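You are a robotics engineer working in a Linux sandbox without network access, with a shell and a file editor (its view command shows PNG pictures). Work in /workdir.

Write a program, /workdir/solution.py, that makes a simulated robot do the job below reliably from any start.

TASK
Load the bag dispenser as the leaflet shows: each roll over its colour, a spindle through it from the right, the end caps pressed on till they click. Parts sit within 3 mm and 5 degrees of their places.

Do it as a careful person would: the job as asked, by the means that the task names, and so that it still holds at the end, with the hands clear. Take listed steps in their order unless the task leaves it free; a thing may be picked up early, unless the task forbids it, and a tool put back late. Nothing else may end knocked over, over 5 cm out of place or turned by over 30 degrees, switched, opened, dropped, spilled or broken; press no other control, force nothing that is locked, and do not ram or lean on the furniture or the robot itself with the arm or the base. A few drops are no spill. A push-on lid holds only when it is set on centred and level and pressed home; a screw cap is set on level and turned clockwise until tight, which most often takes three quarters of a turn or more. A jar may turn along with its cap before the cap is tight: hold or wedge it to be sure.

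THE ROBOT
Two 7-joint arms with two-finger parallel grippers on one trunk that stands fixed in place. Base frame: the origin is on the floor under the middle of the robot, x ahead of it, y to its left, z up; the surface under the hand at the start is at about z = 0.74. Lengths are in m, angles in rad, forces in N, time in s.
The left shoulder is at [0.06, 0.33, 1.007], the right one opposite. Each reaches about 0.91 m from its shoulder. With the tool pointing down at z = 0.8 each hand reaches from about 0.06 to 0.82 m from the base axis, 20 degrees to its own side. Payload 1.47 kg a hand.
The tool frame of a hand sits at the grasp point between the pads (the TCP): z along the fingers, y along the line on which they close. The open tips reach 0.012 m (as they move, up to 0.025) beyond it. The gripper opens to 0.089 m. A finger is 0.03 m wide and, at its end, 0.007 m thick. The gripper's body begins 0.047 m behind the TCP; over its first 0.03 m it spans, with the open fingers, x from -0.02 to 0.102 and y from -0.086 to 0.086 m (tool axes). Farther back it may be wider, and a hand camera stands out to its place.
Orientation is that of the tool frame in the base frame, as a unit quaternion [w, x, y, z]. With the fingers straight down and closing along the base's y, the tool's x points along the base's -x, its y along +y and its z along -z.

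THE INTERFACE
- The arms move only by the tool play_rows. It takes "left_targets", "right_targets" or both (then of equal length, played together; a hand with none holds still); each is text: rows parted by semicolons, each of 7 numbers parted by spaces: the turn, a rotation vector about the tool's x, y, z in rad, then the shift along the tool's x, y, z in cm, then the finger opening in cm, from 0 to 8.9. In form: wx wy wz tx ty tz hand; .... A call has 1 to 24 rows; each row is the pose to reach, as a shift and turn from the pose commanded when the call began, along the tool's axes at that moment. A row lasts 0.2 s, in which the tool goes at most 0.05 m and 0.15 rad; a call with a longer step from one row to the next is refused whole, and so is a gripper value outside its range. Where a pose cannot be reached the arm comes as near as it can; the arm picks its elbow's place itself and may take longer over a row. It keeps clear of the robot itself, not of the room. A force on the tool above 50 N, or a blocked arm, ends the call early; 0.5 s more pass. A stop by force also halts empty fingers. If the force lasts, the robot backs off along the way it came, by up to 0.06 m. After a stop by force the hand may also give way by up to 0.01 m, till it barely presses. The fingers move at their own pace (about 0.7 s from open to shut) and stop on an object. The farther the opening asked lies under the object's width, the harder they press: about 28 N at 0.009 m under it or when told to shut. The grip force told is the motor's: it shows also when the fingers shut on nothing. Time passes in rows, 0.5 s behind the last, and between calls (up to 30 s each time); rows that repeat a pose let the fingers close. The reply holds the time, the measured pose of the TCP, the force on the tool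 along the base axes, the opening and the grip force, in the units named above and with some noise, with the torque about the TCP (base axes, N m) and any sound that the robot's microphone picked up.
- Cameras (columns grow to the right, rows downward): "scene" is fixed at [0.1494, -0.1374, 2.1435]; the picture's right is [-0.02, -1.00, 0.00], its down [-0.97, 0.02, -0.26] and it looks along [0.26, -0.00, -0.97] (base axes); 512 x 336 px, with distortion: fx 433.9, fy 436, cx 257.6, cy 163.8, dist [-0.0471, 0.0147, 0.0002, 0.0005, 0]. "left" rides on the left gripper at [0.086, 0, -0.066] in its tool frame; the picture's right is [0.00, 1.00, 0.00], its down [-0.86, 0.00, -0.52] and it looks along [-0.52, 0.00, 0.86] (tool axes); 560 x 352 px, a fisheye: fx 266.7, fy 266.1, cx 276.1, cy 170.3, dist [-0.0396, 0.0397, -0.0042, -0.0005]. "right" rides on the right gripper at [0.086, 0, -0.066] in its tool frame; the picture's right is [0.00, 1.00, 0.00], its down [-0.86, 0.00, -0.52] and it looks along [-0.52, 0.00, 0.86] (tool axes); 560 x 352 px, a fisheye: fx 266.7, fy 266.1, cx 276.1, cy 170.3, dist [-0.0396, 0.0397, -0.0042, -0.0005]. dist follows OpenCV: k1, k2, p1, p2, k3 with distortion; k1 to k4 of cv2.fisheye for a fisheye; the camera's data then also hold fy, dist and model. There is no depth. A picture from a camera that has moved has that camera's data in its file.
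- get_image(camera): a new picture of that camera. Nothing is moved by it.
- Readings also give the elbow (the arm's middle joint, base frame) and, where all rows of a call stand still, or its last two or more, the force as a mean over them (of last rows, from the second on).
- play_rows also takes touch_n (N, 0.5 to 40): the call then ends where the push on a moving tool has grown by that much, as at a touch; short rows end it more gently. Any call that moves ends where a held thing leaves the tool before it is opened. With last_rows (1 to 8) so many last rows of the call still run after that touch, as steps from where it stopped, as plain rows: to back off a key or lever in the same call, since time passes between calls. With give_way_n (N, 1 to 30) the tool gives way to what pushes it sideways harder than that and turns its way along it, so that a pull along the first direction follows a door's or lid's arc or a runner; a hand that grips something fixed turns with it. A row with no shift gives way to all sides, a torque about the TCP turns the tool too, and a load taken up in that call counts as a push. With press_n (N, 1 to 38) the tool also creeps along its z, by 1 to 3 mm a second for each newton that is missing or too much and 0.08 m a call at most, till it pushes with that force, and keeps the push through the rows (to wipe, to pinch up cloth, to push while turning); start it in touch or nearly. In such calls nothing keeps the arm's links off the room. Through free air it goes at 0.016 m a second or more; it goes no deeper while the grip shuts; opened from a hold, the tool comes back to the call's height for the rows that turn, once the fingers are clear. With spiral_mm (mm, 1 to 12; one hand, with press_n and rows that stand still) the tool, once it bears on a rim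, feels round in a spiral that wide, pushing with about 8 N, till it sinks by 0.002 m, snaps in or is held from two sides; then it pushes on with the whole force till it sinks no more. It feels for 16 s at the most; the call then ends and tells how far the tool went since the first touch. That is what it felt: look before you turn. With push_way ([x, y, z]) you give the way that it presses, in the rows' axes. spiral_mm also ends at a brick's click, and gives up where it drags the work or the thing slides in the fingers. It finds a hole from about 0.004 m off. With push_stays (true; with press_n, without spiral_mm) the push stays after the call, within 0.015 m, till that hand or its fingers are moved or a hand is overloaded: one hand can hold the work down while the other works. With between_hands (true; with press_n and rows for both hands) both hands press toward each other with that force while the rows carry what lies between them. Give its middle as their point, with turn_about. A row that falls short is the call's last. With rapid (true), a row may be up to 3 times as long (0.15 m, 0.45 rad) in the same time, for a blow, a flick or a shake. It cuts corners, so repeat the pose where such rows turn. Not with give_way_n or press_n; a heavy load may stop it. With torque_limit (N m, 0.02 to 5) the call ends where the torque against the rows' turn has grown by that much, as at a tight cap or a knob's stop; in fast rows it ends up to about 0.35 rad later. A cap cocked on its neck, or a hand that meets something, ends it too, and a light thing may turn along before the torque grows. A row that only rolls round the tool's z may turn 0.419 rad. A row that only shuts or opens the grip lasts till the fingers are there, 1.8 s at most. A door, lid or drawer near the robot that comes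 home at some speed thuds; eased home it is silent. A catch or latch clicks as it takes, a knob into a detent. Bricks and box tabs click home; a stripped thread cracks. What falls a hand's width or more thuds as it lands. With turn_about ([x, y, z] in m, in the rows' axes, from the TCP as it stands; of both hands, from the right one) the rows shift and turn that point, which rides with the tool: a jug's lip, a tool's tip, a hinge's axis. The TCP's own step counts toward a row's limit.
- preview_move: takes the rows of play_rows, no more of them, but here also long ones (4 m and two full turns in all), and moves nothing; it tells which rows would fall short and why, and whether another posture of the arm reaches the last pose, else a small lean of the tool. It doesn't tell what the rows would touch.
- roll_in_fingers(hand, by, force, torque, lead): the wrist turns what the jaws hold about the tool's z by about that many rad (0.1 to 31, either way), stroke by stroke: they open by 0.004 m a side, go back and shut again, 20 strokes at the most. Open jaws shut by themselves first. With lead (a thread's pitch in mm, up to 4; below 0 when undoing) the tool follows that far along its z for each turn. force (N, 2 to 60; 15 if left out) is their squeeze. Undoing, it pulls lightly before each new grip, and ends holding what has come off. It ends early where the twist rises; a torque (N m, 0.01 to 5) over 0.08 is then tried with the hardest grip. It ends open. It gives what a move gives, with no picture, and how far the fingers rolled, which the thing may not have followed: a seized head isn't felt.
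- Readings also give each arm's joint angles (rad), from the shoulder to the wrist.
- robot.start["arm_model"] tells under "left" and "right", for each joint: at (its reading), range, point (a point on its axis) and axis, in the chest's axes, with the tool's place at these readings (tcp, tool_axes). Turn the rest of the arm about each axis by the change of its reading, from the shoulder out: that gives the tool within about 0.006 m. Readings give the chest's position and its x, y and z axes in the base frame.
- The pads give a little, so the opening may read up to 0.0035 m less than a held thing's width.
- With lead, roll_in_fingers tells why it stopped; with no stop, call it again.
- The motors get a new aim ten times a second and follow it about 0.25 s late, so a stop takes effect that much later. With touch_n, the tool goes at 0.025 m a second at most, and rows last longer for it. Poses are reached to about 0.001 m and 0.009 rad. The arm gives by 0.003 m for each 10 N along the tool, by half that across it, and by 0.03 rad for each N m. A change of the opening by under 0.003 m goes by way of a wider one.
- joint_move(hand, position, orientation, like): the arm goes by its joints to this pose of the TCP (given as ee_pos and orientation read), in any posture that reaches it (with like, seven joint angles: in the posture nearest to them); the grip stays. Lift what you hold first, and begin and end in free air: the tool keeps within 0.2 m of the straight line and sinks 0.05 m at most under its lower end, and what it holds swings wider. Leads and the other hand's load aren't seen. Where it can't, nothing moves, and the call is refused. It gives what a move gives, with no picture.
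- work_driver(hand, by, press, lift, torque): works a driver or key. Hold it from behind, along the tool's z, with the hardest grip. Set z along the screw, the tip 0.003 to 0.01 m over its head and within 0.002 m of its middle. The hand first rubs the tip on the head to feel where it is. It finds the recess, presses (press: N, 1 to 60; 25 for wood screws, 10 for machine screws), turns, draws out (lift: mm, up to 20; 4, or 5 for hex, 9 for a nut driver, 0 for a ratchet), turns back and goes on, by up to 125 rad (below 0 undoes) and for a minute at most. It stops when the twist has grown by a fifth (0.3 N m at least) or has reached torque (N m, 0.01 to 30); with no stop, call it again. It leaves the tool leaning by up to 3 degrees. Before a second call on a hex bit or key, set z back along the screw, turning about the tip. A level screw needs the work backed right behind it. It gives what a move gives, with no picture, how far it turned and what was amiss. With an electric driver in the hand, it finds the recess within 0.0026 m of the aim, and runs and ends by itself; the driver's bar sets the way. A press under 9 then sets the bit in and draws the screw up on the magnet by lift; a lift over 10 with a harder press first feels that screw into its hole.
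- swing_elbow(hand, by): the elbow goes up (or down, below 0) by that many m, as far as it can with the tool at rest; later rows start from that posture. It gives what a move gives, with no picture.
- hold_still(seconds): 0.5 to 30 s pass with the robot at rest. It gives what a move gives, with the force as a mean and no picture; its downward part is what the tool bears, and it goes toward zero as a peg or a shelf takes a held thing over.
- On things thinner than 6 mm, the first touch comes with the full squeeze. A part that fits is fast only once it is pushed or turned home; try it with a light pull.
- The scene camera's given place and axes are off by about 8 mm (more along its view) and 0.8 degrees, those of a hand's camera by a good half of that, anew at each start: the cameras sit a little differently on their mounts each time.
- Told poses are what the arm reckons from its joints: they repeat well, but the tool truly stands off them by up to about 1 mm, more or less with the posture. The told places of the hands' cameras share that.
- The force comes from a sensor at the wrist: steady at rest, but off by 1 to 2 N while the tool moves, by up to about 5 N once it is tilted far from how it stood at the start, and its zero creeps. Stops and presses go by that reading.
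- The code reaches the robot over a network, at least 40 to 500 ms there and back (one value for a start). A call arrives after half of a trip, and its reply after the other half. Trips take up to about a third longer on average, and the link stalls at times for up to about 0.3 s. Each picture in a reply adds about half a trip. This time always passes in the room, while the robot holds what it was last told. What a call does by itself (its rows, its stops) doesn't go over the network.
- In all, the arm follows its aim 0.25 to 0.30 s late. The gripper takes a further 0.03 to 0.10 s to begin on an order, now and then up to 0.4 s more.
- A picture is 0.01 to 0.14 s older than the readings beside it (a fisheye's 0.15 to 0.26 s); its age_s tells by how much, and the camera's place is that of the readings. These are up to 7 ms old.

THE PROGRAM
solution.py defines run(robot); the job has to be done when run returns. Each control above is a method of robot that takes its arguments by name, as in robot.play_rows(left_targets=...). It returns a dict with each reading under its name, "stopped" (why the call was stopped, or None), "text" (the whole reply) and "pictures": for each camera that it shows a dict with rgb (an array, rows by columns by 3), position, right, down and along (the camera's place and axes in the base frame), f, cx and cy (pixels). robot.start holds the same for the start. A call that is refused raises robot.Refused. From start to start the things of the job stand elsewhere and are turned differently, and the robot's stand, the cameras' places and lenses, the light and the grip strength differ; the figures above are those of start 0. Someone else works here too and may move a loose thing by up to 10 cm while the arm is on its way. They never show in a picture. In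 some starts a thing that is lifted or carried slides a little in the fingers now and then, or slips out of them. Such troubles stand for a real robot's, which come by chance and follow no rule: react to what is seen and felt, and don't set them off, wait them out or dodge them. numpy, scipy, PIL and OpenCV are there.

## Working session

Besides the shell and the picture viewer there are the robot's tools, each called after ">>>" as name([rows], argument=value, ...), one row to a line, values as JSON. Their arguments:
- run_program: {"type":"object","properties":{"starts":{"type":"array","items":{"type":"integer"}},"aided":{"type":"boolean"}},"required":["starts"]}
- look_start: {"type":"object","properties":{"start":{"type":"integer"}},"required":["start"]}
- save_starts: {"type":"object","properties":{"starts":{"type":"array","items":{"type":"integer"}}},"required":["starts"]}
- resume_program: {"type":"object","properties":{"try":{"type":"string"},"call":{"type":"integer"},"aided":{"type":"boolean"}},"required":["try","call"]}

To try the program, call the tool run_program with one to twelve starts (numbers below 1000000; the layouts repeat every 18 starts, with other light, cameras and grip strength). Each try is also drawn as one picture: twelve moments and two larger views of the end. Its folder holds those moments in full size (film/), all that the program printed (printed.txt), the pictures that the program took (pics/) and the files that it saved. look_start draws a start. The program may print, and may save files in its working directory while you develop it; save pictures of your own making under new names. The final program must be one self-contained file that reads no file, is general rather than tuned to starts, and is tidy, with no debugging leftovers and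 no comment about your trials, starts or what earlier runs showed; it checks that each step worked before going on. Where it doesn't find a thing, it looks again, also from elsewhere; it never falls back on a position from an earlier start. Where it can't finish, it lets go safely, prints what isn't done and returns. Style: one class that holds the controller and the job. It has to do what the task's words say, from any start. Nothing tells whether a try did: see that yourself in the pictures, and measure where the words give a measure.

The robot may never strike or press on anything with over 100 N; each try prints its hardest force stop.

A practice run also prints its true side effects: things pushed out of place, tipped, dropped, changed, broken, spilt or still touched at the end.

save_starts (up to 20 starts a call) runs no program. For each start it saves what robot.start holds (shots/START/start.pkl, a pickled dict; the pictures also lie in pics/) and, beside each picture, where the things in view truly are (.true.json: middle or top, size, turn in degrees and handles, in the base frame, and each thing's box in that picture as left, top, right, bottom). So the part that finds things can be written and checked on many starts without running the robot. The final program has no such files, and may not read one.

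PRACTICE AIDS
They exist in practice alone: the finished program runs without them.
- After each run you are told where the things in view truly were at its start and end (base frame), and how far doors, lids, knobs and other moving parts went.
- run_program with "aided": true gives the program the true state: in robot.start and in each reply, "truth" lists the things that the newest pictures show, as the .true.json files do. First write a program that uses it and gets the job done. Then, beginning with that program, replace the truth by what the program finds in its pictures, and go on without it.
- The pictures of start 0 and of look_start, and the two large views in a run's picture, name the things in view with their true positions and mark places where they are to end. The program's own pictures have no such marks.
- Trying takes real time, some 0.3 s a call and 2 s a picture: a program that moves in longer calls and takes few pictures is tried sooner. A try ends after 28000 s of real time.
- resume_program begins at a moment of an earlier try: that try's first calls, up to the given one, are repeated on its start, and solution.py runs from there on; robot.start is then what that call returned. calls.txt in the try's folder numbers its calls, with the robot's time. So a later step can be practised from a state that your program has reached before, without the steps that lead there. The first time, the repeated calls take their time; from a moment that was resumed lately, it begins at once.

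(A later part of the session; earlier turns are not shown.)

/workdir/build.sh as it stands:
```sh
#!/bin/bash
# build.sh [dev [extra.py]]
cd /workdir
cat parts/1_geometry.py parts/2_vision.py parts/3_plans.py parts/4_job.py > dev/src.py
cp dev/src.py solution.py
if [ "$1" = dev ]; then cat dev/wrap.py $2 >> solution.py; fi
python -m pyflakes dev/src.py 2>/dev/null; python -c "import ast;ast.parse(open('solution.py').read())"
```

```bash
cd /workdir && cat parts/2_vision.py
```

```text
# ---------------------------------------------------------------- pictures

def make_view(picture, mount, tool, width):
    """A picture in which the table reads as 1, with the camera's pose corrected by its measured mount."""
    rgb = cv2.GaussianBlur(picture['rgb'].astype(np.float32), (0, 0), 0.7) + 1
    sample = rgb[::4, ::4].reshape(-1, 3)
    sample = sample[sample[:, 1] > 0.5 * np.percentile(sample[:, 1], 75)]
    white = np.median(sample / sample[:, 1:2], 0) * np.median(sample[:, 1])
    told = shift(*np.array(picture['position']) * 1000)
    told[:3, :3] = Rotation.from_matrix(np.column_stack([picture[k] for k in ('right', 'down', 'along')])).as_matrix()
    return SimpleNamespace(rgb=rgb / white, pose=told @ mount, fingers=finger_solids(tool, width + 1), layers={},
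                           focal=np.array([picture['f'], picture['fy']]), dist=np.array(picture['dist']),
                           centre=np.array([picture['cx'], picture['cy']]))


def lens(view, local):
    """Pixels of points given in the fisheye's own frame."""
    radius = np.hypot(local[..., 0], local[..., 1]) + 1e-9
    angle = np.minimum(np.arctan2(radius, local[..., 2]), 1.5)
    bent = angle * np.polyval([*view.dist[::-1], 1], angle ** 2)
    return local[..., :2] * (bent / radius)[..., None] * view.focal + view.centre


def project(view, points):
    return lens(view, apply(inv(view.pose), points))


def rays(view, pixels):
    flat = cv2.fisheye.undistortPoints(((pixels - view.centre) / view.focal)[None], np.eye(3), view.dist)[0]
    return unit(np.c_[flat, np.ones(len(flat))]) @ view.pose[:3, :3].T


def sample(image, pixels):
    """The image's values at these pixels, 0 outside it."""
    return ndimage.map_coordinates(image, [pixels[..., 1], pixels[..., 0]], order=1)


def in_picture(view, pixels):
    """Inside the lens's circle and clear of the gripper's body at the lower edge."""
    rows, columns = view.rgb.shape[:2]
    inside = np.all((pixels > 3) & (pixels < (columns - 4, rows - 14)), -1)
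    return inside & (norm((pixels - view.centre) / view.focal, axis=-1) < 1.02)


def visible(view, points, solids):
    return in_picture(view, project(view, points)) & ~hidden(view.pose[:3, 3], points, view.fingers + solids)


def colour_mask(view, colour):
    if colour not in view.layers:
        red, green, blue = cv2.split(cv2.GaussianBlur(view.rgb, (0, 0), 0.8))
        view.layers[colour] = {
            'orange': (green < 0.7 * red) & (green > 0.28 * red) & (blue < 0.46 * red) & (red > 0.16),
            'green': (green > 1.3 * red) & (green > 1.15 * blue) & (green > 0.2),
            'blue': (blue > 1.5 * red) & (blue > 1.25 * green) & (blue > 0.25),
            'black': (view.rgb.max(2) < 0.56) & (abs(red - blue) < 0.1) & (abs(red - green) < 0.08),
            'label': red < 0.72}[colour].astype(np.float32)
    return view.layers[colour]


def template(kind, x, y):
    """Where a thing's colour shows from above, and where it doesn't."""
    if kind == 'dispenser':
        inside = (abs((x + 39) % 78 - 39) < 20) & (abs(x) < 100) & (abs(y) < 38)
        return inside, (abs(x) < 114) & (abs(y) < 46) & ~inside
    if kind == 'roll':
        inside = (abs(x) > BAND + 3) & (abs(x) < 68) & (abs(y) < 21)
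        return inside, (abs(x) < 88) & (abs(y) < 40) & ((abs(x) < BAND - 4) | (abs(x) > 76) | (abs(y) > 28))
    return np.hypot(x, y) < 11, abs(np.hypot(x, y) - 23) < 4


def likely_poses(views, kind, colour, centre, radius, heights, least):
    """Lays the views on level planes around the centre; gives the poses where the thing's template fits, best first."""
    cell, extent, yaws = {'dispenser': (3, 126, range(-45, 46, 3)), 'roll': (4, 100, range(0, 180, 10))}.get(
        kind, (2, 28, [0]))
    steps = np.arange(-extent, extent + 1, cell)
    patch = np.stack(np.meshgrid(steps, steps, [0], indexing='ij'), -1)[:, :, 0]
    kernels = []
    for yaw in yaws:
        inside, outside = template(kind, *np.moveaxis(apply(turn('z', -yaw), patch)[..., :2], -1, 0))
        kernels.append(inside / inside.sum() - outside / outside.sum())
    steps = np.arange(-radius - extent, radius + extent + 1, cell)
    grid = np.stack(np.meshgrid(steps + centre[0], steps + centre[1], [TABLE_Z], indexing='ij'), -1)[:, :, 0]
    best, found = np.full(grid.shape[:2], -1.0), np.zeros((*grid.shape[:2], 2))
    for height in heights:
        pixels = [project(view, grid + UP * height) for view in views]
        plan = np.mean([sample(colour_mask(v, colour), p) * in_picture(v, p) for v, p in zip(views, pixels)], 0)
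        for yaw, kernel in zip(yaws, kernels):
            score = cv2.filter2D(plan, -1, kernel, borderType=cv2.BORDER_CONSTANT)
            found[score > best] = height, yaw
            best = np.maximum(best, score)
    best[norm(grid[..., :2] - centre[:2], axis=-1) > radius] = -1
    poses = []
    while best.max() > least and len(poses) < 10:
        peak = np.unravel_index(best.argmax(), best.shape)
        poses.append(shift(*grid[peak] + UP * found[peak][0]) @ turn('z', found[peak][1]))
        best[norm(grid - grid[peak], axis=-1) < min(0.75 * extent, 50)] = -1
    return poses


def ring(x, radius, count):
    angles = (np.arange(count) + 0.5) * 2 * np.pi / count
    return np.c_[np.full(count, x), radius * np.cos(angles), radius * np.sin(angles)]


def edges_of(thing, eye):
    """Points on the edges of a thing's colour, the edges' directions, and the way out of the colour."""
    if thing.kind == 'dispenser':
        rim = [((side * 20, along * 38, 0), (0, 1, 0), (side, 0, 0))
               for side in (-1, 1) for along in np.linspace(-0.85, 0.85, 10)]
        rim += [((along * 20, side * 38, 0), (1, 0, 0), (0, side, 0))
                for side in (-1, 1) for along in np.linspace(-0.75, 0.75, 6)]
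        points, directions, outward = np.tile(np.swapaxes(rim, 0, 1), (1, len(SLOTS), 1))
        return points + np.repeat([(slot, 0, LABEL_Z) for slot in SLOTS], len(rim), 0), directions, outward
    kind = KINDS[thing.kind]
    corners = np.vstack([ring(x, half / np.cos(np.pi / kind.sides), kind.sides) for x, half in kind.profile])
    sight = (corners - eye) @ frame(eye, -eye, (0.31, 0.52, 0.79))[:3, :3]
    flat = sight[:, 1:] / sight[:, :1]
    hull = cv2.convexHull(flat.astype(np.float32), returnPoints=False)[:, 0]
    hull = np.r_[hull, hull[0]]
    run = np.r_[0, np.cumsum(norm(np.diff(flat[hull], axis=0), axis=1))]
    where = np.interp((np.arange(80) + 0.5) / 80 * run[-1], run, np.arange(len(hull)))
    directions = np.diff(corners[hull], axis=0)[where.astype(int)]
    points = corners[hull][where.astype(int)] + directions * (where % 1)[:, None]
    if thing.kind != 'roll':
        return points, unit(directions), unit(points)
    # The band's edges, and the rim of a black roll's end, which shines when it is seen at a flat angle.
    end, radius = kind.profile[-1]
    rims = [(x, kind.width / 2, -np.sign(x)) for x in (-BAND, BAND)]
    if thing.colour == 'black' and 0.05 < (abs(eye[0]) - end) / norm(eye[1:]) < 0.4:
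        rims.append((np.sign(eye[0]) * end, radius, np.sign(eye[0])))
    rim = np.vstack([ring(x, half, 40) for x, half, _ in rims])
    outward = np.repeat([(side, 0, 0) for *_, side in rims], 40, 0)
    facing = (unit(eye - rim) * unit(rim * (0, 1, 1))).sum(1) > 0.35
    coloured = abs(points[:, 0]) > BAND + 3
    return (np.vstack([points[coloured], rim[facing]]),
            unit(np.vstack([directions[coloured], np.cross(rim[facing], (1, 0, 0))])),
            unit(np.vstack([points[coloured], outward[facing]])))


def measure_edges(thing, view, solids, reach):
    """How many pixels off each visible edge point the picture has its edge (nan if it has none), and how
    that changes with the poses of the thing and of the camera."""
    relative = inv(view.pose) @ thing.pose
    points, directions, outward = edges_of(thing, inv(relative)[:3, 3])
    seen = visible(view, apply(thing.pose, points), solids)
    points, local = points[seen], apply(relative, points[seen])
    pixels = lens(view, local)
    slopes = np.stack([lens(view, local + step) - pixels for step in np.eye(3) * 0.01], -1) / 0.01
    along = unit(np.einsum('nij,nj->ni', slopes, directions[seen] @ relative[:3, :3].T))
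    across = along[:, ::-1] * (1, -1)
    across *= np.sign(np.einsum('ni,nij,nj->n', across, slopes, outward[seen] @ relative[:3, :3].T))[:, None]
    scale = view.focal[0] / norm(relative[:3, 3])
    reach = max(2.5, reach * scale)
    offsets = np.arange(-reach - 2, reach + 2, 0.25)
    lines = pixels[:, None] + across[:, None] * offsets[:, None]
    if ('contrast', thing.colour) not in view.layers:
        view.layers['contrast', thing.colour] = view.rgb @ CONTRAST[thing.colour]
    profiles = np.mean([sample(view.layers['contrast', thing.colour], lines + along[:, None] * k)
                        for k in (-1, 0, 1)], 0)
    drop = -4 * ndimage.gaussian_filter1d(profiles, 3, axis=1, order=1, mode='nearest')
    peaks = (drop == ndimage.maximum_filter1d(drop, 7, axis=1)) & (drop > 0.025) & (abs(offsets) < reach)
    strength = peaks * in_picture(view, lines) * drop * (1 - 0.5 * (offsets / reach) ** 2)
    gaps = np.where(strength.max(1) > 0, offsets[strength.argmax(1)], np.nan)
    pull = np.einsum('ni,nij->nj', across, slopes)
    own = pull @ relative[:3, :3]
    change = np.c_[own, np.cross(points, own), -pull, -np.cross(local, pull), np.ones(len(pull))]
    return SimpleNamespace(gaps=gaps, change=change, soft=np.full(len(gaps), max(0.6, reach / 5)), share=seen.mean(),
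                           close=abs(gaps) < 1 + 0.4 * scale)


def fit_edges(thing, views, solids, spread, reaches, mount_spread=np.zeros(6)):
    """Moves the thing (and the camera on its mount) till its edges lie on those in the views.

    The spreads say how far off the shifts and turns may be, the reaches how far to look for edges in each round.
    Sets the thing's quality, the share of its edges that the views confirm, and returns the mount's correction.
    """
    to_rad = np.r_[1, 1, 1, np.radians((1, 1, 1))]
    spread = np.r_[spread * to_rad, mount_spread * to_rad, 0.5]
    total, correction = np.zeros(13), np.eye(4)
    for reach in reaches:
        edges = [measure_edges(thing, view, solids, reach) for view in views]
        gaps, change, soft = (np.concatenate([getattr(e, k) for e in edges]) for k in ('gaps', 'change', 'soft'))
        found = np.isfinite(gaps)
        gaps, change, soft = gaps[found] - total[12] * spread[12], change[found] * spread, soft[found]
        step = np.zeros(13)
        for softer in (4, 2, 1, 1, 1):
            weights = 1 / (soft ** 2 + ((gaps - change @ step) / softer) ** 2) / 3
            step = np.linalg.solve(change.T * weights @ change + np.eye(13), change.T * weights @ gaps - total)
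        total += step
        thing.pose = thing.pose @ twist((step * spread)[:6])
        correction = correction @ twist((step * spread)[6:12])
        for view in views:
            view.pose = view.pose @ twist((step * spread)[6:12])
    enough = max(e.share for e in edges) > 0.3
    thing.quality = np.concatenate([e.close for e in edges]).mean() if enough else 0
    thing.misfit = np.fmin(abs(np.concatenate([e.gaps for e in edges]) - total[12] * spread[12]), 2).mean() if enough else 2
    return correction


def fit_part(part, views, solids, spread, reaches):
    """Fits a part's outline; its quality also counts how much of the inside has its colour."""
    fit_edges(part, views, solids, spread, reaches)
    places = (-58, -46, -34, 34, 46, 58) if part.kind == 'roll' else (-5, 0, 5)
    points = np.vstack([ring(x, KINDS[part.kind].width / 2, 16) for x in places])
    shown = []
    for view in views:
        eye = apply(inv(part.pose), view.pose[:3, 3])
        facing = apply(part.pose, points[(unit(eye - points) * unit(points * (0, 1, 1))).sum(1) > 0.25])
        shown += list(sample(colour_mask(view, part.colour), project(view, facing[visible(view, facing, solids)])))
    part.quality *= min(1, np.mean(shown) / 0.65) if shown else 1
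    return part


def fit_near(part, guesses, views, solids, spread):
    """The best fit from these guesses, which are given in the part's frame; of two alike, the nearer one."""
    fits = [fit_part(make_part(part.kind, part.colour, part.pose @ guess), views, solids, spread, (2, 1.5, 1, 1, 1))
            for guess in guesses]
    return min(fits, key=lambda fit: fit.misfit + 0.012 * sum(difference(fit.pose, part.pose)))


def fit_octagon(position, views, solids):
    """The cap or knob near this position, whether it lies, stands or leans."""
    plain = [turn('z', yaw) for yaw in range(0, 180, 30)] + [turn('z', yaw) @ turn('y', 90) for yaw in (0, 22)]
    leaning = [turn('z', yaw) @ turn('y', 30) for yaw in range(0, 360, 30)]
    fits = []
    for guesses in (plain, leaning):
        fits += [fit_part(make_part('spindle', 'orange', shift(*position) @ guess), views, solids, (8, 8, 8, 10, 8, 15),
                          (7, 5, 3, 2, 1.5, 1, 1)) for guess in guesses]
        best = min(fits, key=lambda part: part.misfit)
        if not 0.4 < best.quality < 0.85:
            break
    return best


def find_shaft(knob, views, solids, holes):
    """The direction in which a steel shaft leaves the knob, if one does. It may pass the solids only at the holes."""
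    stations = np.linspace(20, SPINDLE_TIP - 12, 24)

    def clearness(directions):
        points = knob.pose[:3, 3] + directions[:, None] * stations[:, None]
        total, count = 0, 0
        for view in views:
            across = unit(np.cross(directions[:, None], points - view.pose[:3, 3]))
            lines = project(view, points[:, :, None] + across[:, :, None] * np.arange(-6, 6.1, 1.5)[:, None])
            seen = visible(view, points.reshape(-1, 3), solids).reshape(points.shape[:2])
            red, blue = (np.log(sample(view.rgb[..., k], lines) + 0.1) for k in (0, 2))
            steps = np.minimum(abs(np.diff(red, axis=2)), 0.25)
            stripe = np.minimum(steps[..., :4].mean(2), steps[..., 4:].mean(2))
            grey = abs(red - blue)[..., 3:6].mean(2) < 0.15
            total, count = total + (stripe * grey * seen).sum(1), count + seen.sum(1)
        threaded = norm(points[:, :, None] - holes, axis=-1).min((1, 2)) < 5
        possible = (points[:, -1, 2] > TABLE_Z - 2) & (threaded | ~hidden(knob.pose[:3, 3], points[:, -1], solids))
        return total / np.maximum(count, 8 * len(views)) * possible * (1 - directions[:, 2] ** 2)

    def cone(axis, yaws, pitches):
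        return np.array([(1, y, z) for y in np.tan(np.radians(yaws)) for z in np.tan(np.radians(pitches))]
                        ) @ frame((0, 0, 0), axis)[:3, :3].T

    level = unit(knob.pose[:3, 0] * (1, 1, 0))
    directions = unit(np.vstack([cone(way, np.arange(-14, 15), np.arange(-34, 35, 2)) for way in (level, -level)]))
    best = directions[clearness(directions).argmax()]
    directions = unit(cone(best, np.arange(-1.5, 1.6, 0.25), np.arange(-3, 3.1, 0.5)))
    scores = clearness(directions)
    return directions[scores.argmax()] if scores.max() > 0.05 else None


def bore_side(cap, views, solids):
    """1 if the bore opens along the cap's x, -1 if against it, 0 if unclear. The closed end is evenly shaded."""
    disc = np.vstack([ring(0, radius, 4 * radius) for radius in range(1, 7)])
    slopes = disc + (1, 0, 0)
    votes = 0
    for view, side in itertools.product(views, (1, -1)):
        face = apply(cap.pose, disc + (10 * side, 0, 0))
        sight = view.pose[:3, 3] - face.mean(0)
        if side * unit(sight) @ cap.pose[:3, 0] > 0.5 and norm(sight) < 260 and visible(view, face, solids).all():
            colours = np.column_stack([sample(view.rgb[..., k], project(view, face)) for k in range(3)])
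            unevenness = np.std(colours - slopes @ np.linalg.pinv(slopes) @ colours) / colours[:, 0].mean()
            votes += side * np.clip(np.log(unevenness / 0.039), -0.6, 0.6)
    return np.sign(votes) * (abs(votes) > 0.25)


def tip_and_hole(view, spindle, hole):
    """How far a held spindle's tip and the dark hole behind it are off the places where they were thought to be.

    The hole's frame lies on the wall with x pointing in. Gives None if the hole is out of sight.
    """
    steps = np.arange(-12, 12.1, 0.5)
    plane = np.stack(np.meshgrid([0], steps, steps, indexing='ij'), -1)[0]
    seen = visible(view, apply(hole, plane.reshape(-1, 3)), [])
    if seen.mean() < 0.7:
        return None
    patch = sample(view.rgb @ (0, 0.3, 0.7), project(view, apply(hole, plane))).ravel()[seen]
    eye = apply(inv(hole), view.pose[:3, 3])
    shaft = apply(inv(hole) @ spindle, [(SPINDLE_TIP - back, 0, 0) for back in range(2, 110, 6)])
    growth = eye[0] / (eye[0] - shaft[:, 0])
    shadows = (eye + (shaft - eye) * growth[:, None])[:, 1:]

    def misfit(guess):
        edge = (norm(plane[:, :, None, 1:] - shadows - guess[:2], axis=-1) - (SHAFT_RADIUS + 0.3) * growth).min(2)
        steel = np.clip(0.5 - 2 * edge, 0, 1)
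        dark = np.clip(0.5 - 2 * (norm(plane[..., 1:] - guess[2:], axis=-1) - HOLE_RADIUS), 0, 1) * (1 - steel)
        layers = np.column_stack([cv2.GaussianBlur(layer, (0, 0), 3).ravel()[seen] for layer in (
            1 - 0.85 * dark + 0.1 * steel, steel, plane[..., 2] / 12, -plane[..., 2] / 12)])
        return (nnls(layers, patch)[1] / patch.mean()) ** 2 / len(patch) + guess ** 2 @ (5e-5, 1e-5, 1e-4, 1e-4)

    start = min((np.array([y, z, 0., 0]) for y in range(-6, 7, 2) for z in range(-8, 11, 2)), key=misfit)
    best = minimize(misfit, start, method='Nelder-Mead',
                    options={'initial_simplex': start + np.eye(5, 4), 'xatol': 0.1, 'maxfev': 200}).x
    return hole[:3, 1:3] @ np.clip(best[:2], (-4, -7), (4, 9)), hole[:3, 1:3] @ np.clip(best[2:], -3.5, 3.5)


def looks_bare(view, points):
    """Which of these points show the empty table."""
    if 'bare' not in view.layers:
        red, green, blue = cv2.split(cv2.GaussianBlur(view.rgb, (0, 0), 1.5))
        even = ndimage.morphological_gradient(green, 5) < 0.12
        grey = (abs(red - green) < 0.08) & (abs(blue - green) < 0.08) & (abs(green - 1) < 0.35)
        view.layers['bare'] = (even & grey).astype(np.float32)
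    return sample(view.layers['bare'], project(view, points)) > 0.5


def find_leaflet(views, dispenser):
    """Matches the print between two views, and gives a solid behind the plane in which it lies."""
    sift = cv2.SIFT_create(contrastThreshold=0.02)
    greys = [np.clip(view.rgb[..., 1] * 150, 0, 255).astype(np.uint8) for view in views]
    (keys_a, marks_a), (keys_b, marks_b) = (sift.detectAndCompute(grey, None) for grey in greys)
    pairs = [m for m, other in cv2.BFMatcher().knnMatch(marks_a, marks_b, k=2) if m.distance < 0.8 * other.distance]
    if len(pairs) < 20:
        return None
    a = rays(views[0], np.array([keys_a[m.queryIdx].pt for m in pairs]))
    b = rays(views[1], np.array([keys_b[m.trainIdx].pt for m in pairs]))
    base, normal = views[1].pose[:3, 3] - views[0].pose[:3, 3], np.cross(a, b)
    points = views[0].pose[:3, 3] + a * ((np.cross(base, b) * normal).sum(1) / ((normal ** 2).sum(1) + 1e-12))[:, None]
    x, y, z = apply(inv(dispenser), points).T
    points = points[(abs(unit(normal) @ base) < 3) & (x > 120) & (x < 450) & (abs(y) < 380) & (z > 10) & (z < 400)]
    if len(points) < 20:
        return None
    trios = points[np.random.default_rng(0).integers(len(points), size=(300, 3))]
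    normals = unit(np.cross(trios[:, 1] - trios[:, 0], trios[:, 2] - trios[:, 0]))
    near = (abs(normals @ points.T - (normals * trios[:, 0]).sum(1)[:, None]) < 4) & (norm(normals, axis=1) > 0.5)[:, None]
    points = points[near[near.sum(1).argmax()]]
    if len(points) < 15:
        return None
    normal = np.linalg.svd(points - points.mean(0))[2][2]
    face = frame(points.mean(0), normal * np.sign(normal @ dispenser[:3, 0]))
    _, y, z = apply(inv(face), points).T
    return box(face, (-6, 300), (y.min() - 35, y.max() + 35), (-400, z.max() + 40))
```

```bash
cd /workdir/dev && cat wrap.py inject.py ed.py t33.py sm.py tr.py; ls
```

```text
# ================= development only
import pickle, time, traceback
np.set_printoptions(precision=1, suppress=True, linewidth=200)
_trace = open('trace.txt', 'w'); _print = print
def print(*a, **k):
    k.pop('file', None); _print(*a, **k, file=_trace, flush=True)
    if not str(a[0]).startswith('  ['): _print(*a, **k)
class Logger:
    def __init__(s, robot):
        s.r = robot; s.start = robot.start; s.Refused = robot.Refused; s.log = [('start', {}, robot.start)]; s.truth = {}
    def __getattr__(s, name):
        def call(**k):
            try:
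                r = getattr(s.r, name)(**k)
            except s.Refused as e:
                s.log.append((name, k, str(e))); raise
            s.log.append((name, k, dict(r)))
            if name == 'swing_elbow': print('  [%d] swing' % len(s.log), k['hand'], np.degrees(r[k['hand'] + '_joint angles']))
            if name == 'get_image': s.truth = r.get('truth') or []
            return r
        return call
def traced(cls, robot, names):
    def wrap(n, f):
        def g(self, *a, **k):
            show = [getattr(x, 'name', getattr(x, 'kind', x if isinstance(x, (str, int)) else '')) for x in a]
            t = time.process_time(); n0 = len(robot.log)
            try:
                r = f(self, *a, **k)
            except Exception as e:
                print(f'  [{n0}-{len(robot.log)}] {n} {show} !! {e}'); raise
            out = ''
            if isinstance(r, (bool, float, np.floating, np.bool_)): out = r if isinstance(r, (bool, np.bool_)) else round(r, 2)
            elif isinstance(r, np.ndarray): out = r
            elif hasattr(r, 'quality'): out = f'{r.pose[:3,3]} axis {r.pose[:3,0]*100} q {r.quality:.2f}' + against(r, robot.truth)
            elif n == 'best_grasp' and r[0]: out = f'cost {r[1]:.1f} grip {r[0].grip[:3,3]} axis {r[0].grip[:3,0]*100} z {r[0].tool[:3,2]*100} y {r[0].tool[:3,1]*100}'
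            elif n == 'calibrate': h = a[0]; out = f'{h.dispenser[:3,3]} {np.degrees(rotation_vector(h.dispenser))[2]:.2f} mount {h.mount[:3,3]} {np.degrees(rotation_vector(h.mount))}'
            elif n in ('measure_held', 'aim_spindle'): h = a[0]; out = f'grip {h.grasp.grip[:3,3]} axis {h.grasp.grip[:3,0]*179}' + against(make_part(h.held.kind, h.held.colour, self.tool(h) @ h.grasp.grip), robot.truth)
            print(f'  [{n0}-{len(robot.log)}] {n} {[s for s in show if s != ""]} {out} ({time.process_time()-t:.1f}s)')
            return r
        return g
    for n in names: setattr(cls, n, wrap(n, getattr(cls, n)))
def against(part, truth):
    name = {'roll': f'{part.colour} bag roll', 'cap': 'end cap', 'spindle': 'spindle'}[part.kind]
    c = part.pose[:3, 3] + part.pose[:3, 0] * 84.5 * (part.kind == 'spindle')
    T = [t for t in truth if t['name'] == name and 'centre' in t]
    if not T: return ''
    t = min(T, key=lambda t: norm(np.array(t['centre']) * 1000 - c)); a = part.pose[:3, 0]
    yaw = np.degrees(np.arctan2(a[1], a[0])) - t.get('yaw', 0)
    yaw = (yaw % 360 - 180) if part.kind == 'cap' else (yaw % 180 - 90)
    return f' | err {c - np.array(t["centre"]) * 1000} yaw {yaw:.1f} tilt {t.get("tilt")}'
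TRACED = ['calibrate', 'inspect', 'best_grasp', 'take', 'measure_held', 'aim_spindle', 'advance', 'seat_error', 'load', 'set_down', 'centre_roll', 'back_spindle', 'check', 'bed_roll', 'press_cap']
def job(robot): DispenserLoader(robot).run()
def run(robot):
    robot = Logger(robot)
    traced(DispenserLoader, robot, TRACED)
    try:
        job(robot)
    except Exception:
        print(traceback.format_exc())
    finally:
        pickle.dump(robot.log, open('log.pkl', 'wb'))
        print('calls', len(robot.log), 'pictures', sum(l[0] == 'get_image' for l in robot.log), 'cpu', round(time.process_time()))


# ================= development only: drops a part of each kind somewhere on its way
_play, _approach, _init = DispenserLoader.play, DispenserLoader.approach, DispenserLoader.__init__
def init(self, robot):
    _init(self, robot)
    rng = np.random.default_rng(int(robot.start['pictures']['left']['rgb'].sum()))
    self.plan = {k: [int(rng.integers(0, 3)), rng.uniform(0.1, 0.95)] for k in DROP}
    self.drop_at = None
    print('plan', self.plan)
def approach(self, hand, goals):
    plan = self.plan.get(hand.held.kind)
    if plan:
        plan[0] -= 1
        if plan[0] == -1: self.drop_at = plan[1]
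    try: return _approach(self, hand, goals)
    finally: self.drop_at = None
def play(self, hand, poses, touch=0):
    if self.drop_at is not None and hand.held and len(poses) > 4:
        n = max(1, int(len(poses) * self.drop_at)); self.drop_at = None
        _play(self, hand, poses[:n])
        print('dropping', hand.held.kind, 'at', self.tool(hand)[:3, 3], 'call', len(self.robot.log))
        self.robot.play_rows(**{hand.name + '_targets': ';'.join(['0 0 0 0 0 0 %.1f' % (hand.grasp.width / 10 + 1.5)] * 3)})
        return _play(self, hand, [hand.aim] * 3)
    return _play(self, hand, poses, touch)
DispenserLoader.__init__, DispenserLoader.approach, DispenserLoader.play = init, approach, play
DROP = ('roll', 'spindle', 'cap')
def sub(path, old, new):
    s=open(path).read(); assert s.count(old)==1,(path,old[:60],s.count(old)); open(path,'w').write(s.replace(old,new))
def between(path,a,b,new):
    s=open(path).read(); assert s.count(a)==1,(a,s.count(a)); i=s.index(a); j=s.index(b,i); open(path,'w').write(s[:i]+new+s[j:])
G='/workdir/parts/1_geometry.py'; V='/workdir/parts/2_vision.py'; P='/workdir/parts/3_plans.py'; Jb='/workdir/parts/4_job.py'; W='/workdir/dev/wrap.py'
from rp import *
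for run,slot,knob,axis in (('017_start61',-78,(522.7,-462.3,761.6),(-27.4,96.2,0)),('017_start61',78,(637,-429,761.8),(-28.1,96,0)),('017_start57',78,(592.1,-546.1,761.6),(58.3,81.2,.9))):
    J=setup(run); h=J.hands['right']
    for s in SLOTS:
        J.seated['roll',s]=make_part('roll','blue',seat_pose(J.dispenser,'roll',s))
        if s<slot: J.seated['spindle',s]=make_part('spindle','orange',seat_pose(J.dispenser,'spindle',s))
    print(run,slot,'leaflet',J.fixtures[-1].pose[:3,3],J.fixtures[-1].half)
    for spin in (0,10,16,22):
        part=make_part('spindle','orange',frame(knob,axis)@turn('x',spin)); J.loose=[part]
        g,c=J.best_grasp(h,part,J.seats(h,'spindle',slot)); print(' spin',spin,'cost',round(c,1),g and (g.grip[:3,3],g.grip[:3,0]))
    part=make_part('spindle','orange',frame(knob,axis)); J.loose=[]
    for lean in (0,10,20,30,40):
        way=tool_turn(0,lean); tool=way@shift(-10,0,8-fingertip(26)); grip=inv(tool); row=[]
        for goal in J.seats(h,'spindle',slot):
            T=goal.pose@inv(grip); B=shift(*-goal.way)@T
            gaps=[clearance(apply(p,pts),J.obstacles()) for p,pts in ((T,hand_points(26)),(T,hand_points(42)),(B,hand_points(26)),(T@shift(z=-45),hand_points(42)),(T@shift(z=-20),hand_points(42)))]
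            row.append(f"{max(strain(h,T),strain(h,B)):.1f}/{min(gaps):.1f}({np.argmin(gaps)})")
        print('  lean',lean,' '.join(row))
# sm.py RUN [pattern]: compact summary
import sys,glob,re,os,pickle,numpy as np
for d in sorted(glob.glob(f'/workdir/runs/{sys.argv[1]}*')):
    f=d+'/trace.txt' if os.path.exists(d+'/trace.txt') else d+'/printed.txt'
    T=open(f).read().splitlines(); print('==',d.split('/')[-1])
    if len(sys.argv)>2:
        for l in T:
            if re.search(sys.argv[2],l): print(l[:190])
        continue
    n=lambda p:sum(bool(re.search(p,l)) for l in T)
    out=[]; cur=[]
    for l in T:
        m=re.match(r"  \[(\d+)-(\d+)\] (\w+) (\[.*?\]) ?(.*) \(",l)
        if not l.startswith('  ['): print('   ',l[:200])
        if m:
            a,b,name,arg,res=m.groups()
            if name=='inspect' and not res.strip(): cur.append('?')
            if name=='aim_spindle': cur.append('A')
            if name=='advance' and 'right' in arg and '-24' not in arg and not (175<float(res)<179): cur.append(str(round(float(res))))
            if name in('bed_roll','set_down','unwind2'): cur.append(name[:3])
            if name=='check' and res.strip()!='True': cur.append('UNSEEN')
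            if name=='load': out.append(f"{arg[2:5]}@{a}:"+' '.join(cur)); cur=[]
    print('   ',' | '.join(out+[' '.join(cur)]),' swings',n('swing'))
# tr.py RUN a b hand name
from rp import *
R=Replay(sys.argv[1]); h=sys.argv[4]; name=sys.argv[5] if len(sys.argv)>5 else None
T=np.eye(4)
for i in range(int(sys.argv[2]),int(sys.argv[3])):
    n,k,r=R.log[i]
    if isinstance(r,str): print(i,n,r); continue
    T=tool_of(r,h) if h+'_ee_pos' in r else T
    tr=[t for t in r.get('truth',[]) if name and name in t['name'] and 'centre' in t]
    tr=sorted(tr,key=lambda t:norm(np.array(t['centre'])*1000-T[:3,3]))[:1]
    tr=[(np.round(np.array(t['centre'])*1000).astype(int).tolist(),t.get('tilt'),t.get('yaw')) for t in tr]
    if n=='get_image': print(i,'img',k['camera'],*tr); continue
    if n=='play_rows' and h+'_targets' not in k: print(i,'other hand'); continue
    print(i,n[:5],np.round(T[:3,3],1),np.round(T[:3,2]*100).astype(int),'F',np.array(r[h+'_ft_force']),round(r[h+'_width']*1000,1),k.get('touch_n',''),(r['stopped'] or '')[30:62],r.get('heard') or '',*tr,np.degrees(r[h+'_joint angles']).round().astype(int) if len(sys.argv)>6 else '')
aims.pkl
aims.py
b2.py
b3.py
ba.py
base.py
bores.pkl
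bores.py
bores_small.pkl
cam.py
caps.py
dev2.py
disp.pkl
drift.py
e.py
e20.py
e21.py
e22.py
e23.py
ed.py
fake.py
hist.py
inject.py
kin.py
lib.py
moved.py
rp.py
show.py
showlog.py
sm.py
src.py
t1.py
t10.py
t11.py
t12.py
t13.py
t2.py
t3.py
t30.py
t31.py
t32.py
t33.py
t4.py
t5.py
t6.py
t7.py
t8.py
t9.py
tr.py
tri.py
tv.py
vis.py
wrap.py
x.py
x0.pkl
```

```bash
cd /workdir/dev && cat rp.py; grep -n "cannot be brought" -B12 ../runs/017_start61/trace.txt | cut -c1-220 | head -80
```

```text
# replay tools
import sys,pickle,time,glob
sys.path.insert(0,'/workdir/dev')
from src import *
import src
np.set_printoptions(precision=2,suppress=True,linewidth=200)
class End(BaseException): pass
class Replay:
    class Refused(Exception): pass
    def __init__(s,run):
        s.path=glob.glob(f'/workdir/runs/{run}*')[0]; s.log=pickle.load(open(s.path+'/log.pkl','rb')); s.start=s.log[0][2]; s.i=1; s.stop=10**9
    def __getattr__(s,name):
        def call(**k):
            if s.i>=min(s.stop,len(s.log)): raise End
            n,kk,r=s.log[s.i]
            if n!=name or set(kk)!=set(k): print('DIVERGED at',s.i,n,name); raise End
            s.i+=1
            if isinstance(r,str): raise s.Refused(r)
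            return r
        return call
def tool_of(r,h):
    T=shift(*np.array(r[h+'_ee_pos'])*1000); T[:3,:3]=Rotation.from_quat(np.roll(r[h+'_orientation'],-1)).as_matrix(); return T
def setup(run):
    """job after the survey, from the log's own first pictures"""
    R=Replay(run); J=DispenserLoader(R); J.R=R
    J.travel=lambda *a,**k: None
    pics=[i for i,l in enumerate(R.log) if l[0]=='get_image']
    def look(hand):
        i=pics.pop(0); assert R.log[i][1]['camera']==hand.name; return view_at(J,i)
    J.look=look; J.survey(); del J.look; del J.travel
    return J
def reading_at(J,i): return next(l[2] for l in J.R.log[i::-1] if l[0]!='get_image' and not isinstance(l[2],str))
def view_at(J,i):
    n,k,r=J.R.log[i]; assert n=='get_image',(i,n); h=k['camera']; rd=reading_at(J,i)
    v=make_view(r['pictures'][h],J.hands[h].mount,tool_of(rd,h),rd[h+'_width']*1000); v.truth=r.get('truth',[]); v.tool=tool_of(rd,h); v.i=i; v.hand=h; v.width=rd[h+'_width']*1000
    return v
def pics(J,a=0,b=10**9): return [i for i,l in enumerate(J.R.log) if l[0]=='get_image' and a<=i<b]
def draw(view,things=(),solids=(),sc=1.5,occ=[],text=''):
    im=cv2.resize(np.clip(view.rgb[...,::-1]*150,0,255).astype(np.uint8),None,fx=sc,fy=sc,interpolation=cv2.INTER_CUBIC)
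    def dot(p,c):
        for u in project(view,p): cv2.circle(im,tuple(np.round((u+.5)*sc-.5).astype(int).tolist()),1,c,-1)
    for t in things:
        p=apply(t.pose,edges_of(t,apply(inv(t.pose),view.pose[:3,3]))[0]); s=visible(view,p,list(occ)); dot(p[s],(0,255,255)); dot(p[~s],(255,0,255))
    for s in solids:
        g=np.linspace(-1,1,60); P=[]
        for k in range(3):
            for a in(-1,1):
                for b in(-1,1): P+=[np.roll([t,a,b],k) for t in g]
        dot(apply(s.pose,np.array(P)*s.half),(255,255,0))
    im=np.ascontiguousarray(im[::-1,::-1]); cv2.putText(im,f'{getattr(view,"i","")} {text}',(5,20),0,.6,(0,255,255),1); return im
def sheet(ims,cols,out='/workdir/v/a.png'):
    ims=list(ims)
    while len(ims)%cols: ims.append(ims[0]*0)
    cv2.imwrite(out,np.vstack([np.hstack(ims[i:i+cols]) for i in range(0,len(ims),cols)]))
def true_part(t):
    c=np.array(t['centre'])*1000; n=t['name']
    if 'bag roll' in n: return make_part('roll',n.split()[0],shift(*c)@turn('z',t['yaw']+90))
    if n=='end cap': return make_part('cap','orange',shift(*c)@turn('z',t['yaw']+180))
    if n=='spindle': return make_part('spindle','orange',shift(*c)@turn('z',(t['yaw']+90)%180)@shift(-84.5))
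def true_parts(v): return [true_part(t) for t in v.truth if 'yaw' in t and ('bag roll' in t['name'] or t['name'] in('end cap','spindle'))]
if __name__=='__main__':
    J=setup(sys.argv[1]); I=pics(J,int(sys.argv[2]),int(sys.argv[3])); sc=float(sys.argv[4]) if len(sys.argv)>4 else 1
    sheet([draw(v:=view_at(J,i),true_parts(v) if len(sys.argv)>5 else [],sc=sc,occ=J.fixtures) for i in I],int(1700/560/sc))

def crop(v,P,sc=8,w=48,h=None,marks=(),gain=150,text=''):
    h=h or w; u=project(v,np.array(P,float)); M=np.array([[-sc,0,u[0]*sc+w*sc/2],[0,-sc,u[1]*sc+h*sc/2]])
    im=cv2.warpAffine(np.clip(v.rgb[...,::-1]*gain,0,255).astype(np.uint8),M,(w*sc,h*sc),flags=cv2.INTER_CUBIC)
    for pts,c in marks:
        for q in project(v,pts): cv2.circle(im,tuple(np.round(M@np.r_[q,1]).astype(int).tolist()),1,c,-1)
    cv2.putText(im,f'{v.i} {text}',(5,20),0,.55,(0,255,255),1); return im
def outline(t,v): return apply(t.pose,edges_of(t,apply(inv(t.pose),v.pose[:3,3]))[0])
35-  [117-122] take ['left', 'roll']  (0.0s)
36-  [124-125] measure_held ['left'] grip [ 4.1  0.2 13.2] axis [179.   -0.1   1.9] | err [-0.3 -2.1  1.7] yaw -75.0 tilt 91 (1.2s)
37-  [126-127] advance ['left', 4] 0.99 (0.0s)
38-  [stops [ 4.5 -3.4]
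39-  [stops [ 2.8 -3.6]
40-  [127-141] bed_roll ['left']  (0.0s)
41-  [143-143] seat_error ['left', 'roll', -78] [ 0.1 -0.7  0.1] (0.1s)
42-  [141-143] check ['roll', -78] True (0.4s)
43-  [111-143] load ['roll', -78]  (3.8s)
44-  [146-152] inspect ['spindle', 'orange'] [ 522.7 -462.3  761.6] axis [-27.4  96.2   0. ] q 0.99 | err [0.6 2.  0.6] yaw -0.1 tilt 90 (7.2s)
45-  [152-152] best_grasp ['right', 'spindle'] cost 11.7 grip [10. -0. 17.] axis [100.   0.   0.] z [-27.3  -7.8 -95.9] y [ 92.2  26.3 -28.3] (3.4s)
46-  [152-157] take ['right', 'spindle']  (0.1s)
47:Trying again: the spindle cannot be brought to its place in this grip.
--
64-  [201-206] take ['right', 'spindle']  (0.1s)
65-  [207-208] measure_held ['right'] grip [-10.5  -0.4  18.3] axis [-179.    0.    0.] | err [ 1.2  2.3 -0.9] yaw -21.8 tilt 90 (0.3s)
66-  [209-211] aim_spindle ['right'] grip [-10.5  -0.4  18.3] axis [-179.    0.    0.] | err [ 1.2  2.4 -0.3] yaw 6.2 tilt 90 (0.0s)
67-  [212-213] advance ['right'] 148.44 (0.0s)
68-  [213-214] advance ['right', -24] 23.74 (0.0s)
69-  [215-216] advance ['right', 3] 0.64 (0.0s)
70-  [221-221] seat_error ['right', 'spindle', 0] [-0.5 -1.1  0. ] (0.2s)
71-  [219-221] check ['spindle', 0] True (0.4s)
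72-  [193-221] load ['spindle', 0]  (10.1s)
73-  [223-229] inspect ['spindle', 'orange'] [ 637.  -429.   761.8] axis [-28.1  96.    0. ] q 1.00 | err [0.3 2.1 0.8] yaw 0.3 tilt 90 (3.6s)
74-  [229-229] best_grasp ['right', 'spindle'] cost 11.6 grip [-10.   0.  17.] axis [-100.    0.    0.] z [ 23.    6.7 -97.1] y [-93.2 -27.3 -23.9] (2.5s)
75-  [229-235] take ['right', 'spindle']  (0.1s)
76:Trying again: the spindle cannot be brought to its place in this grip.
```

```bash
cd /workdir && ./build.sh && cd dev && sed -i 's/tool=way@shift(-10,0,8-fingertip(26))/tool=way@shift(10,0,8-fingertip(26))/' t33.py && python t33.py; sed -n 44,62p ../runs/017_start61/trace.txt | cut -c1-200
```

```text
017_start61 -78 leaflet [ 892.17 -105.08  703.01] [153.   231.27 301.75]
 spin 0 cost 10.4 (array([10.  , -0.  , 16.96]), array([1., 0., 0.]))
 spin 10 cost 11.1 (array([10.  , -0.  , 16.96]), array([1., 0., 0.]))
 spin 16 cost 11.5 (array([10.  , -0.  , 16.96]), array([1., 0., 0.]))
 spin 22 cost 11.9 (array([10.  , -0.  , 16.96]), array([1., 0., 0.]))
  lean 0 0.0/1.0(1) 0.0/1.0(1) 0.0/1.0(4) 0.0/1.0(1) 0.0/1.0(1) 0.0/1.0(1) 0.0/1.0(4) 0.0/1.0(1) 0.0/-0.0(0)
  lean 10 0.0/-0.3(0) 0.0/-0.3(0) 0.0/-0.3(0) 0.0/-0.3(0) 0.0/-0.3(0) 0.0/-0.3(0) 0.0/-0.3(0) 0.0/-0.3(0) 0.0/-0.3(0)
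  lean 20 0.0/-1.4(0) 0.0/-1.4(0) 0.0/-1.4(0) 0.0/-1.4(0) 0.0/-1.4(0) 0.0/-1.4(0) 0.0/-1.4(0) 0.0/-1.4(0) 0.0/-1.4(0)
  lean 30 0.0/-1.8(1) 0.0/-1.8(1) 0.0/-1.8(1) 0.0/-1.8(1) 0.0/-1.8(1) 0.0/-1.8(1) 0.0/-1.8(0) 0.0/-1.8(1) 0.0/-1.8(0)
  lean 40 0.0/-1.8(1) 0.0/-1.8(1) 0.0/-1.8(1) 0.0/-1.8(1) 0.0/-1.8(1) 0.0/-1.8(1) 0.0/-1.8(1) 0.0/-1.8(1) 0.0/-1.8(1)
017_start61 78 leaflet [ 892.17 -105.08  703.01] [153.   231.27 301.75]
 spin 0 cost 10.7 (array([10.  , -0.  , 16.96]), array([1., 0., 0.]))
 spin 10 cost 11.4 (array([10.  , -0.  , 16.96]), array([1., 0., 0.]))
 spin 16 cost 11.8 (array([10.  , -0.  , 16.96]), array([1., 0., 0.]))
 spin 22 cost 12.2 (array([10.  , -0.  , 16.96]), array([1., 0., 0.]))
  lean 0 0.0/0.9(1) 0.0/0.9(1) 0.0/0.9(4) 0.0/0.9(1) 0.1/0.9(1) 0.0/0.9(1) inf/0.9(1) 0.0/-0.0(0) inf/0.9(4)
  lean 10 0.0/-0.4(0) 0.0/-0.4(0) 0.0/-0.4(0) 0.0/-0.4(0) 0.1/-0.4(0) 0.0/-0.4(0) inf/-0.4(0) 0.0/-0.4(0) inf/-0.4(0)
  lean 20 0.0/-1.5(0) 0.0/-1.5(0) 0.0/-1.5(0) 0.0/-1.5(0) 0.3/-1.5(0) 0.0/-1.5(0) inf/-1.5(0) 0.0/-1.5(0) inf/-1.5(0)
  lean 30 0.0/-1.9(1) 0.0/-1.9(1) 0.0/-1.9(1) 0.0/-1.9(1) 0.6/-1.9(1) 0.0/-1.9(1) inf/-1.9(1) 0.0/-1.9(1) inf/-1.9(1)
  lean 40 0.0/-1.7(1) 0.0/-1.7(1) 0.0/-1.7(1) 0.0/-1.7(1) 1.0/-1.7(1) 0.0/-1.7(1) inf/-1.7(1) 0.0/-1.7(1) inf/-1.7(1)
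017_start57 78 leaflet [ 903.21 -177.1   706.63] [153.   233.44 296.84]
 spin 0 cost 4.9 (array([-10.  ,   0.  ,  21.96]), array([-0.94,  0.  ,  0.34]))
 spin 10 cost 5.6 (array([-10.  ,   0.  ,  21.96]), array([-0.94,  0.  ,  0.34]))
 spin 16 cost 6.1 (array([-10.  ,   0.  ,  21.96]), array([-0.94,  0.  ,  0.34]))
 spin 22 cost 6.9 (array([-10.  ,   0.  ,  21.96]), array([-0.94,  0.  ,  0.34]))
  lean 0 0.0/1.7(1) 0.0/1.7(1) 0.0/1.7(4) 0.0/1.7(1) 0.2/1.7(1) 0.0/1.0(1) inf/1.7(1) 0.0/-8.7(1) inf/1.7(3)
  lean 10 0.0/0.4(0) 0.0/0.4(0) 0.0/0.4(0) 0.0/0.4(0) 0.9/0.4(0) 0.0/0.4(0) inf/0.4(0) 0.0/-4.6(1) inf/0.5(0)
  lean 20 0.0/-0.7(0) 0.0/-0.7(0) 0.0/-0.7(0) 0.0/-0.7(0) 2.2/-0.7(0) 0.0/-0.7(0) inf/-0.7(0) 0.0/-0.7(0) inf/-0.6(0)
  lean 30 0.0/-1.5(0) 0.0/-1.5(0) 0.0/-1.5(0) 0.0/-1.5(0) 4.0/-1.5(0) 0.0/-1.5(0) inf/-1.5(0) 0.0/-1.5(0) inf/-1.5(0)
  lean 40 0.0/-2.0(0) 0.0/-2.0(0) 0.0/-2.0(0) 0.0/-2.0(0) inf/-2.0(0) 0.0/-2.0(0) inf/-2.0(0) 0.0/-2.0(0) inf/-2.0(0)
  [146-152] inspect ['spindle', 'orange'] [ 522.7 -462.3  761.6] axis [-27.4  96.2   0. ] q 0.99 | err [0.6 2.  0.6] yaw -0.1 tilt 90 (7.2s)
  [152-152] best_grasp ['right', 'spindle'] cost 11.7 grip [10. -0. 17.] axis [100.   0.   0.] z [-27.3  -7.8 -95.9] y [ 92.2  26.3 -28.3] (3.4s)
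  [152-157] take ['right', 'spindle']  (0.1s)
Trying again: the spindle cannot be brought to its place in this grip.
dropping spindle at [ 385.9 -513.7  904.5] call 162
  [157-164] set_down ['right'] !! the spindle slipped out of the right hand
Trying again: the spindle slipped out of the right hand.
  [166-172] inspect ['spindle', 'orange'] [ 360.  -502.1  754.9] axis [ 9.4 99.4 -6.1] q 0.95 | err [0.9 2.9 0.7] yaw 0.6 tilt 93 (3.5s)
  [172-172] best_grasp ['right', 'spindle'] cost 11.6 grip [-10.   0.  17.] axis [-100.    0.    0.] z [ -7.8  -5.4 -99.5] y [-99.3   9.8   7.3] (1.8s)
  [172-177] take ['right', 'spindle']  (0.1s)
  [178-179] measure_held ['right'] grip [-10.2  -0.2  18. ] axis [-179.    0.    0.] | err [ 0.9  1.5 -0.7] yaw -0.2 tilt 89 (0.2s)
  [180-182] aim_spindle ['right'] grip [-10.2  -0.2  18. ] axis [-179.    0.    0.] | err [-0.   1.4 -0.7] yaw -0.1 tilt 90 (0.0s)
  [184-185] advance ['right'] 148.57 (0.0s)
  [185-186] advance ['right', -24] 23.77 (0.0s)
  [187-188] advance ['right', 3] 1.57 (0.0s)
  [193-193] seat_error ['right', 'spindle', -78] [-0.9 -0.8  0. ] (0.2s)
  [191-193] check ['spindle', -78] True (0.4s)
  [143-193] load ['spindle', -78]  (17.6s)
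  [195-201] inspect ['spindle', 'orange'] [ 580.1 -445.8  762.2] axis [-27.8  96.1  -0.9] q 0.97 | err [-0.4  2.4  0.5] yaw 0.1 tilt 90 (5.6s)
```

```bash
cd /workdir/dev && python sm.py 01[5-7] calibrate | cut -c1-170
```

```text
== 015_start30
  [1-17] calibrate ['right'] [ 608.6 -174.2  740.1] 0.06 mount [1.1 3.8 8.3] [-0.2  0.4 -0.2] (0.4s)
  [17-30] calibrate ['left'] [ 612.3 -175.3  740.5] 0.33 mount [ 1.9 -1.6  1.1] [-0.3 -0.3 -0.1] (0.3s)
== 015_start32
  [1-14] calibrate ['right'] [ 558.8 -125.1  740.2] 0.03 mount [ 2.  -1.1 -3.4] [-0.2  0.3 -0.3] (0.3s)
  [14-28] calibrate ['left'] [ 561.2 -124.7  740.5] -0.16 mount [-4.   4.5 -5.6] [-0.1  0.1 -0.1] (0.4s)
== 015_start37
  [1-14] calibrate ['right'] [561.2 -75.1 740.3] -0.06 mount [ 1.5 -0.6 -2.1] [-0.1  0.3  0.5] (0.4s)
  [14-28] calibrate ['left'] [558.4 -74.7 740.1] 0.19 mount [-2.6  1.6 -8.8] [-0.2  0.2  0.3] (0.4s)
== 015_start38
  [1-16] calibrate ['right'] [ 559.8 -174.1  740. ] 0.09 mount [ 3.5 -8.1  3.8] [-0.3  0.  -0.5] (0.4s)
  [16-29] calibrate ['left'] [ 559.6 -175.5  740.1] 0.19 mount [ 2.4 -2.2 -3.6] [-0.1  0.3 -0.4] (0.3s)
== 015_start39
  [1-14] calibrate ['right'] [ 560.7 -174.   740.3] -0.09 mount [ 0.3 -4.1  1.7] [0.2 0.  0. ] (0.3s)
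  [14-27] calibrate ['left'] [ 558.9 -175.7  740.3] -0.21 mount [-5.2 -1.  -3.1] [-0.1 -0.2 -0.1] (0.3s)
== 015_start40
  [1-17] calibrate ['right'] [ 611.  -173.9  740.2] 0.01 mount [-6.6 -1.1  2.9] [ 0.1  0.4 -0. ] (0.4s)
  [17-30] calibrate ['left'] [ 609.1 -175.6  740.5] -0.10 mount [1.9 0.5 4.5] [0.2 0.6 0.1] (0.3s)
== 015_start41
  [1-14] calibrate ['right'] [ 610.4 -175.   740.2] 0.11 mount [ -0.2  -1.5 -11.2] [-0.2  0.4  0.6] (0.3s)
  [14-27] calibrate ['left'] [ 610.2 -171.7  739.8] 0.55 mount [-5.   3.8 -0.1] [-0.   0.5 -0.1] (0.4s)
== 015_start42
  [1-17] calibrate ['right'] [ 610.  -174.   740.1] 0.01 mount [ 6.8 -0.6  2. ] [ 0.  -0.5 -0.2] (0.3s)
  [17-30] calibrate ['left'] [ 611.5 -175.5  740.3] 0.24 mount [ 0.8 -1.5 -4.6] [-0.4 -0.   0.4] (0.4s)
== 016_start32
  [1-14] calibrate ['right'] [ 558.8 -124.9  740. ] -0.13 mount [ 2.1 -1.  -3.3] [-0.2  0.2 -0.2] (0.3s)
  [14-28] calibrate ['left'] [ 561.4 -124.8  740.3] -0.10 mount [-3.6  4.6 -5.5] [-0.1  0.1 -0.2] (0.3s)
== 016_start39
  [1-14] calibrate ['right'] [ 560.8 -173.6  740.1] -0.01 mount [-0.  -3.3  2.3] [ 0.4  0.1 -0. ] (0.3s)
  [14-27] calibrate ['left'] [ 558.9 -175.8  740.3] -0.05 mount [-5.5 -1.3 -3.2] [-0.1 -0.1 -0.3] (0.4s)
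== 016_start40
  [1-17] calibrate ['right'] [ 610.8 -173.9  740.3] -0.09 mount [-6.2 -0.9  2.9] [0.1 0.3 0. ] (0.3s)
  [17-30] calibrate ['left'] [ 609.  -175.6  740.4] -0.00 mount [1.8 0.3 4.5] [ 0.1  0.7 -0. ] (0.4s)
== 016_start42
  [1-17] calibrate ['right'] [ 610.  -173.9  740.1] 0.01 mount [ 6.6 -0.7  2.1] [-0.  -0.5 -0.2] (0.4s)
  [17-30] calibrate ['left'] [ 611.4 -175.5  740.2] 0.18 mount [ 0.7 -1.1 -4.4] [-0.4  0.   0.5] (0.4s)
== 016_start48
  [1-17] calibrate ['right'] [ 610.7 -173.6  740.2] 0.32 mount [ 4.1  1.4 -7.6] [-0.1 -0.1 -0.2] (0.4s)
  [17-30] calibrate ['left'] [ 609.5 -177.2  740.5] 0.08 mount [-1.8  0.5 -1.9] [-0.2  0.2 -0. ] (0.3s)
== 016_start55
  [1-14] calibrate ['right'] [561.5 -74.7 740.2] -0.10 mount [-0.6  3.8 -3.8] [ 0.  -0.2  0. ] (0.4s)
  [14-28] calibrate ['left'] [558.3 -74.3 740.4] 0.34 mount [ 1.1 -1.2  2.1] [-0.1  0.5  0.3] (0.4s)
== 017_start56
  [1-14] calibrate ['right'] [ 558.9 -173.9  740.1] 0.13 mount [-1.7 -4.9 -4.2] [-0.2 -0.2  0.7] (0.3s)
  [14-27] calibrate ['left'] [ 562.  -176.1  740.5] 0.09 mount [-0.5  1.3 -2.6] [ 0.3 -0.  -0.3] (0.3s)
== 017_start57
  [1-17] calibrate ['right'] [ 559.1 -173.7  740.3] 0.28 mount [-1.9 -0.6 -4.4] [ 0.1  0.2 -0.2] (0.3s)
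  [17-30] calibrate ['left'] [ 560.3 -176.7  740.3] 0.08 mount [ -0.9  -4.5 -10. ] [-0.6 -0.3  0.3] (0.3s)
== 017_start58
  [1-17] calibrate ['right'] [ 610.4 -173.3  740.2] 0.22 mount [0.3 1.6 1.2] [-0.5  0.2  0.1] (0.3s)
  [17-30] calibrate ['left'] [ 608.5 -176.1  740.1] 0.13 mount [5.6 4.  5.4] [-0.2  0.2 -0.2] (0.3s)
== 017_start59
  [1-14] calibrate ['right'] [ 610.9 -173.2  740.4] -0.11 mount [ 2.6 -4.5  6.5] [-0.   0.8 -0. ] (0.2s)
  [14-28] calibrate ['left'] [ 608.5 -175.8  740.3] 0.10 mount [ 0.1 -1.9 -9.8] [-0.3  0.3 -0.1] (0.3s)
== 017_start60
  [1-15] calibrate ['right'] [ 610.1 -173.5  740. ] 0.10 mount [-2.8  4.7  2.2] [-0.   1.   0.7] (0.3s)
  [15-28] calibrate ['left'] [ 610.  -176.7  740.2] 0.16 mount [-0.3  3.7  3.7] [ 0.1  0.2 -0.5] (0.3s)
== 017_start61
  [1-14] calibrate ['right'] [ 560.1 -123.2  740.1] 0.06 mount [-4.1 -0.1 -4.1] [-0.1  0.7 -0.5] (0.3s)
  [14-28] calibrate ['left'] [ 559.1 -127.2  740.3] 0.02 mount [-4.  -1.3  9.9] [ 0.1  0.5 -0. ] (0.3s)
```

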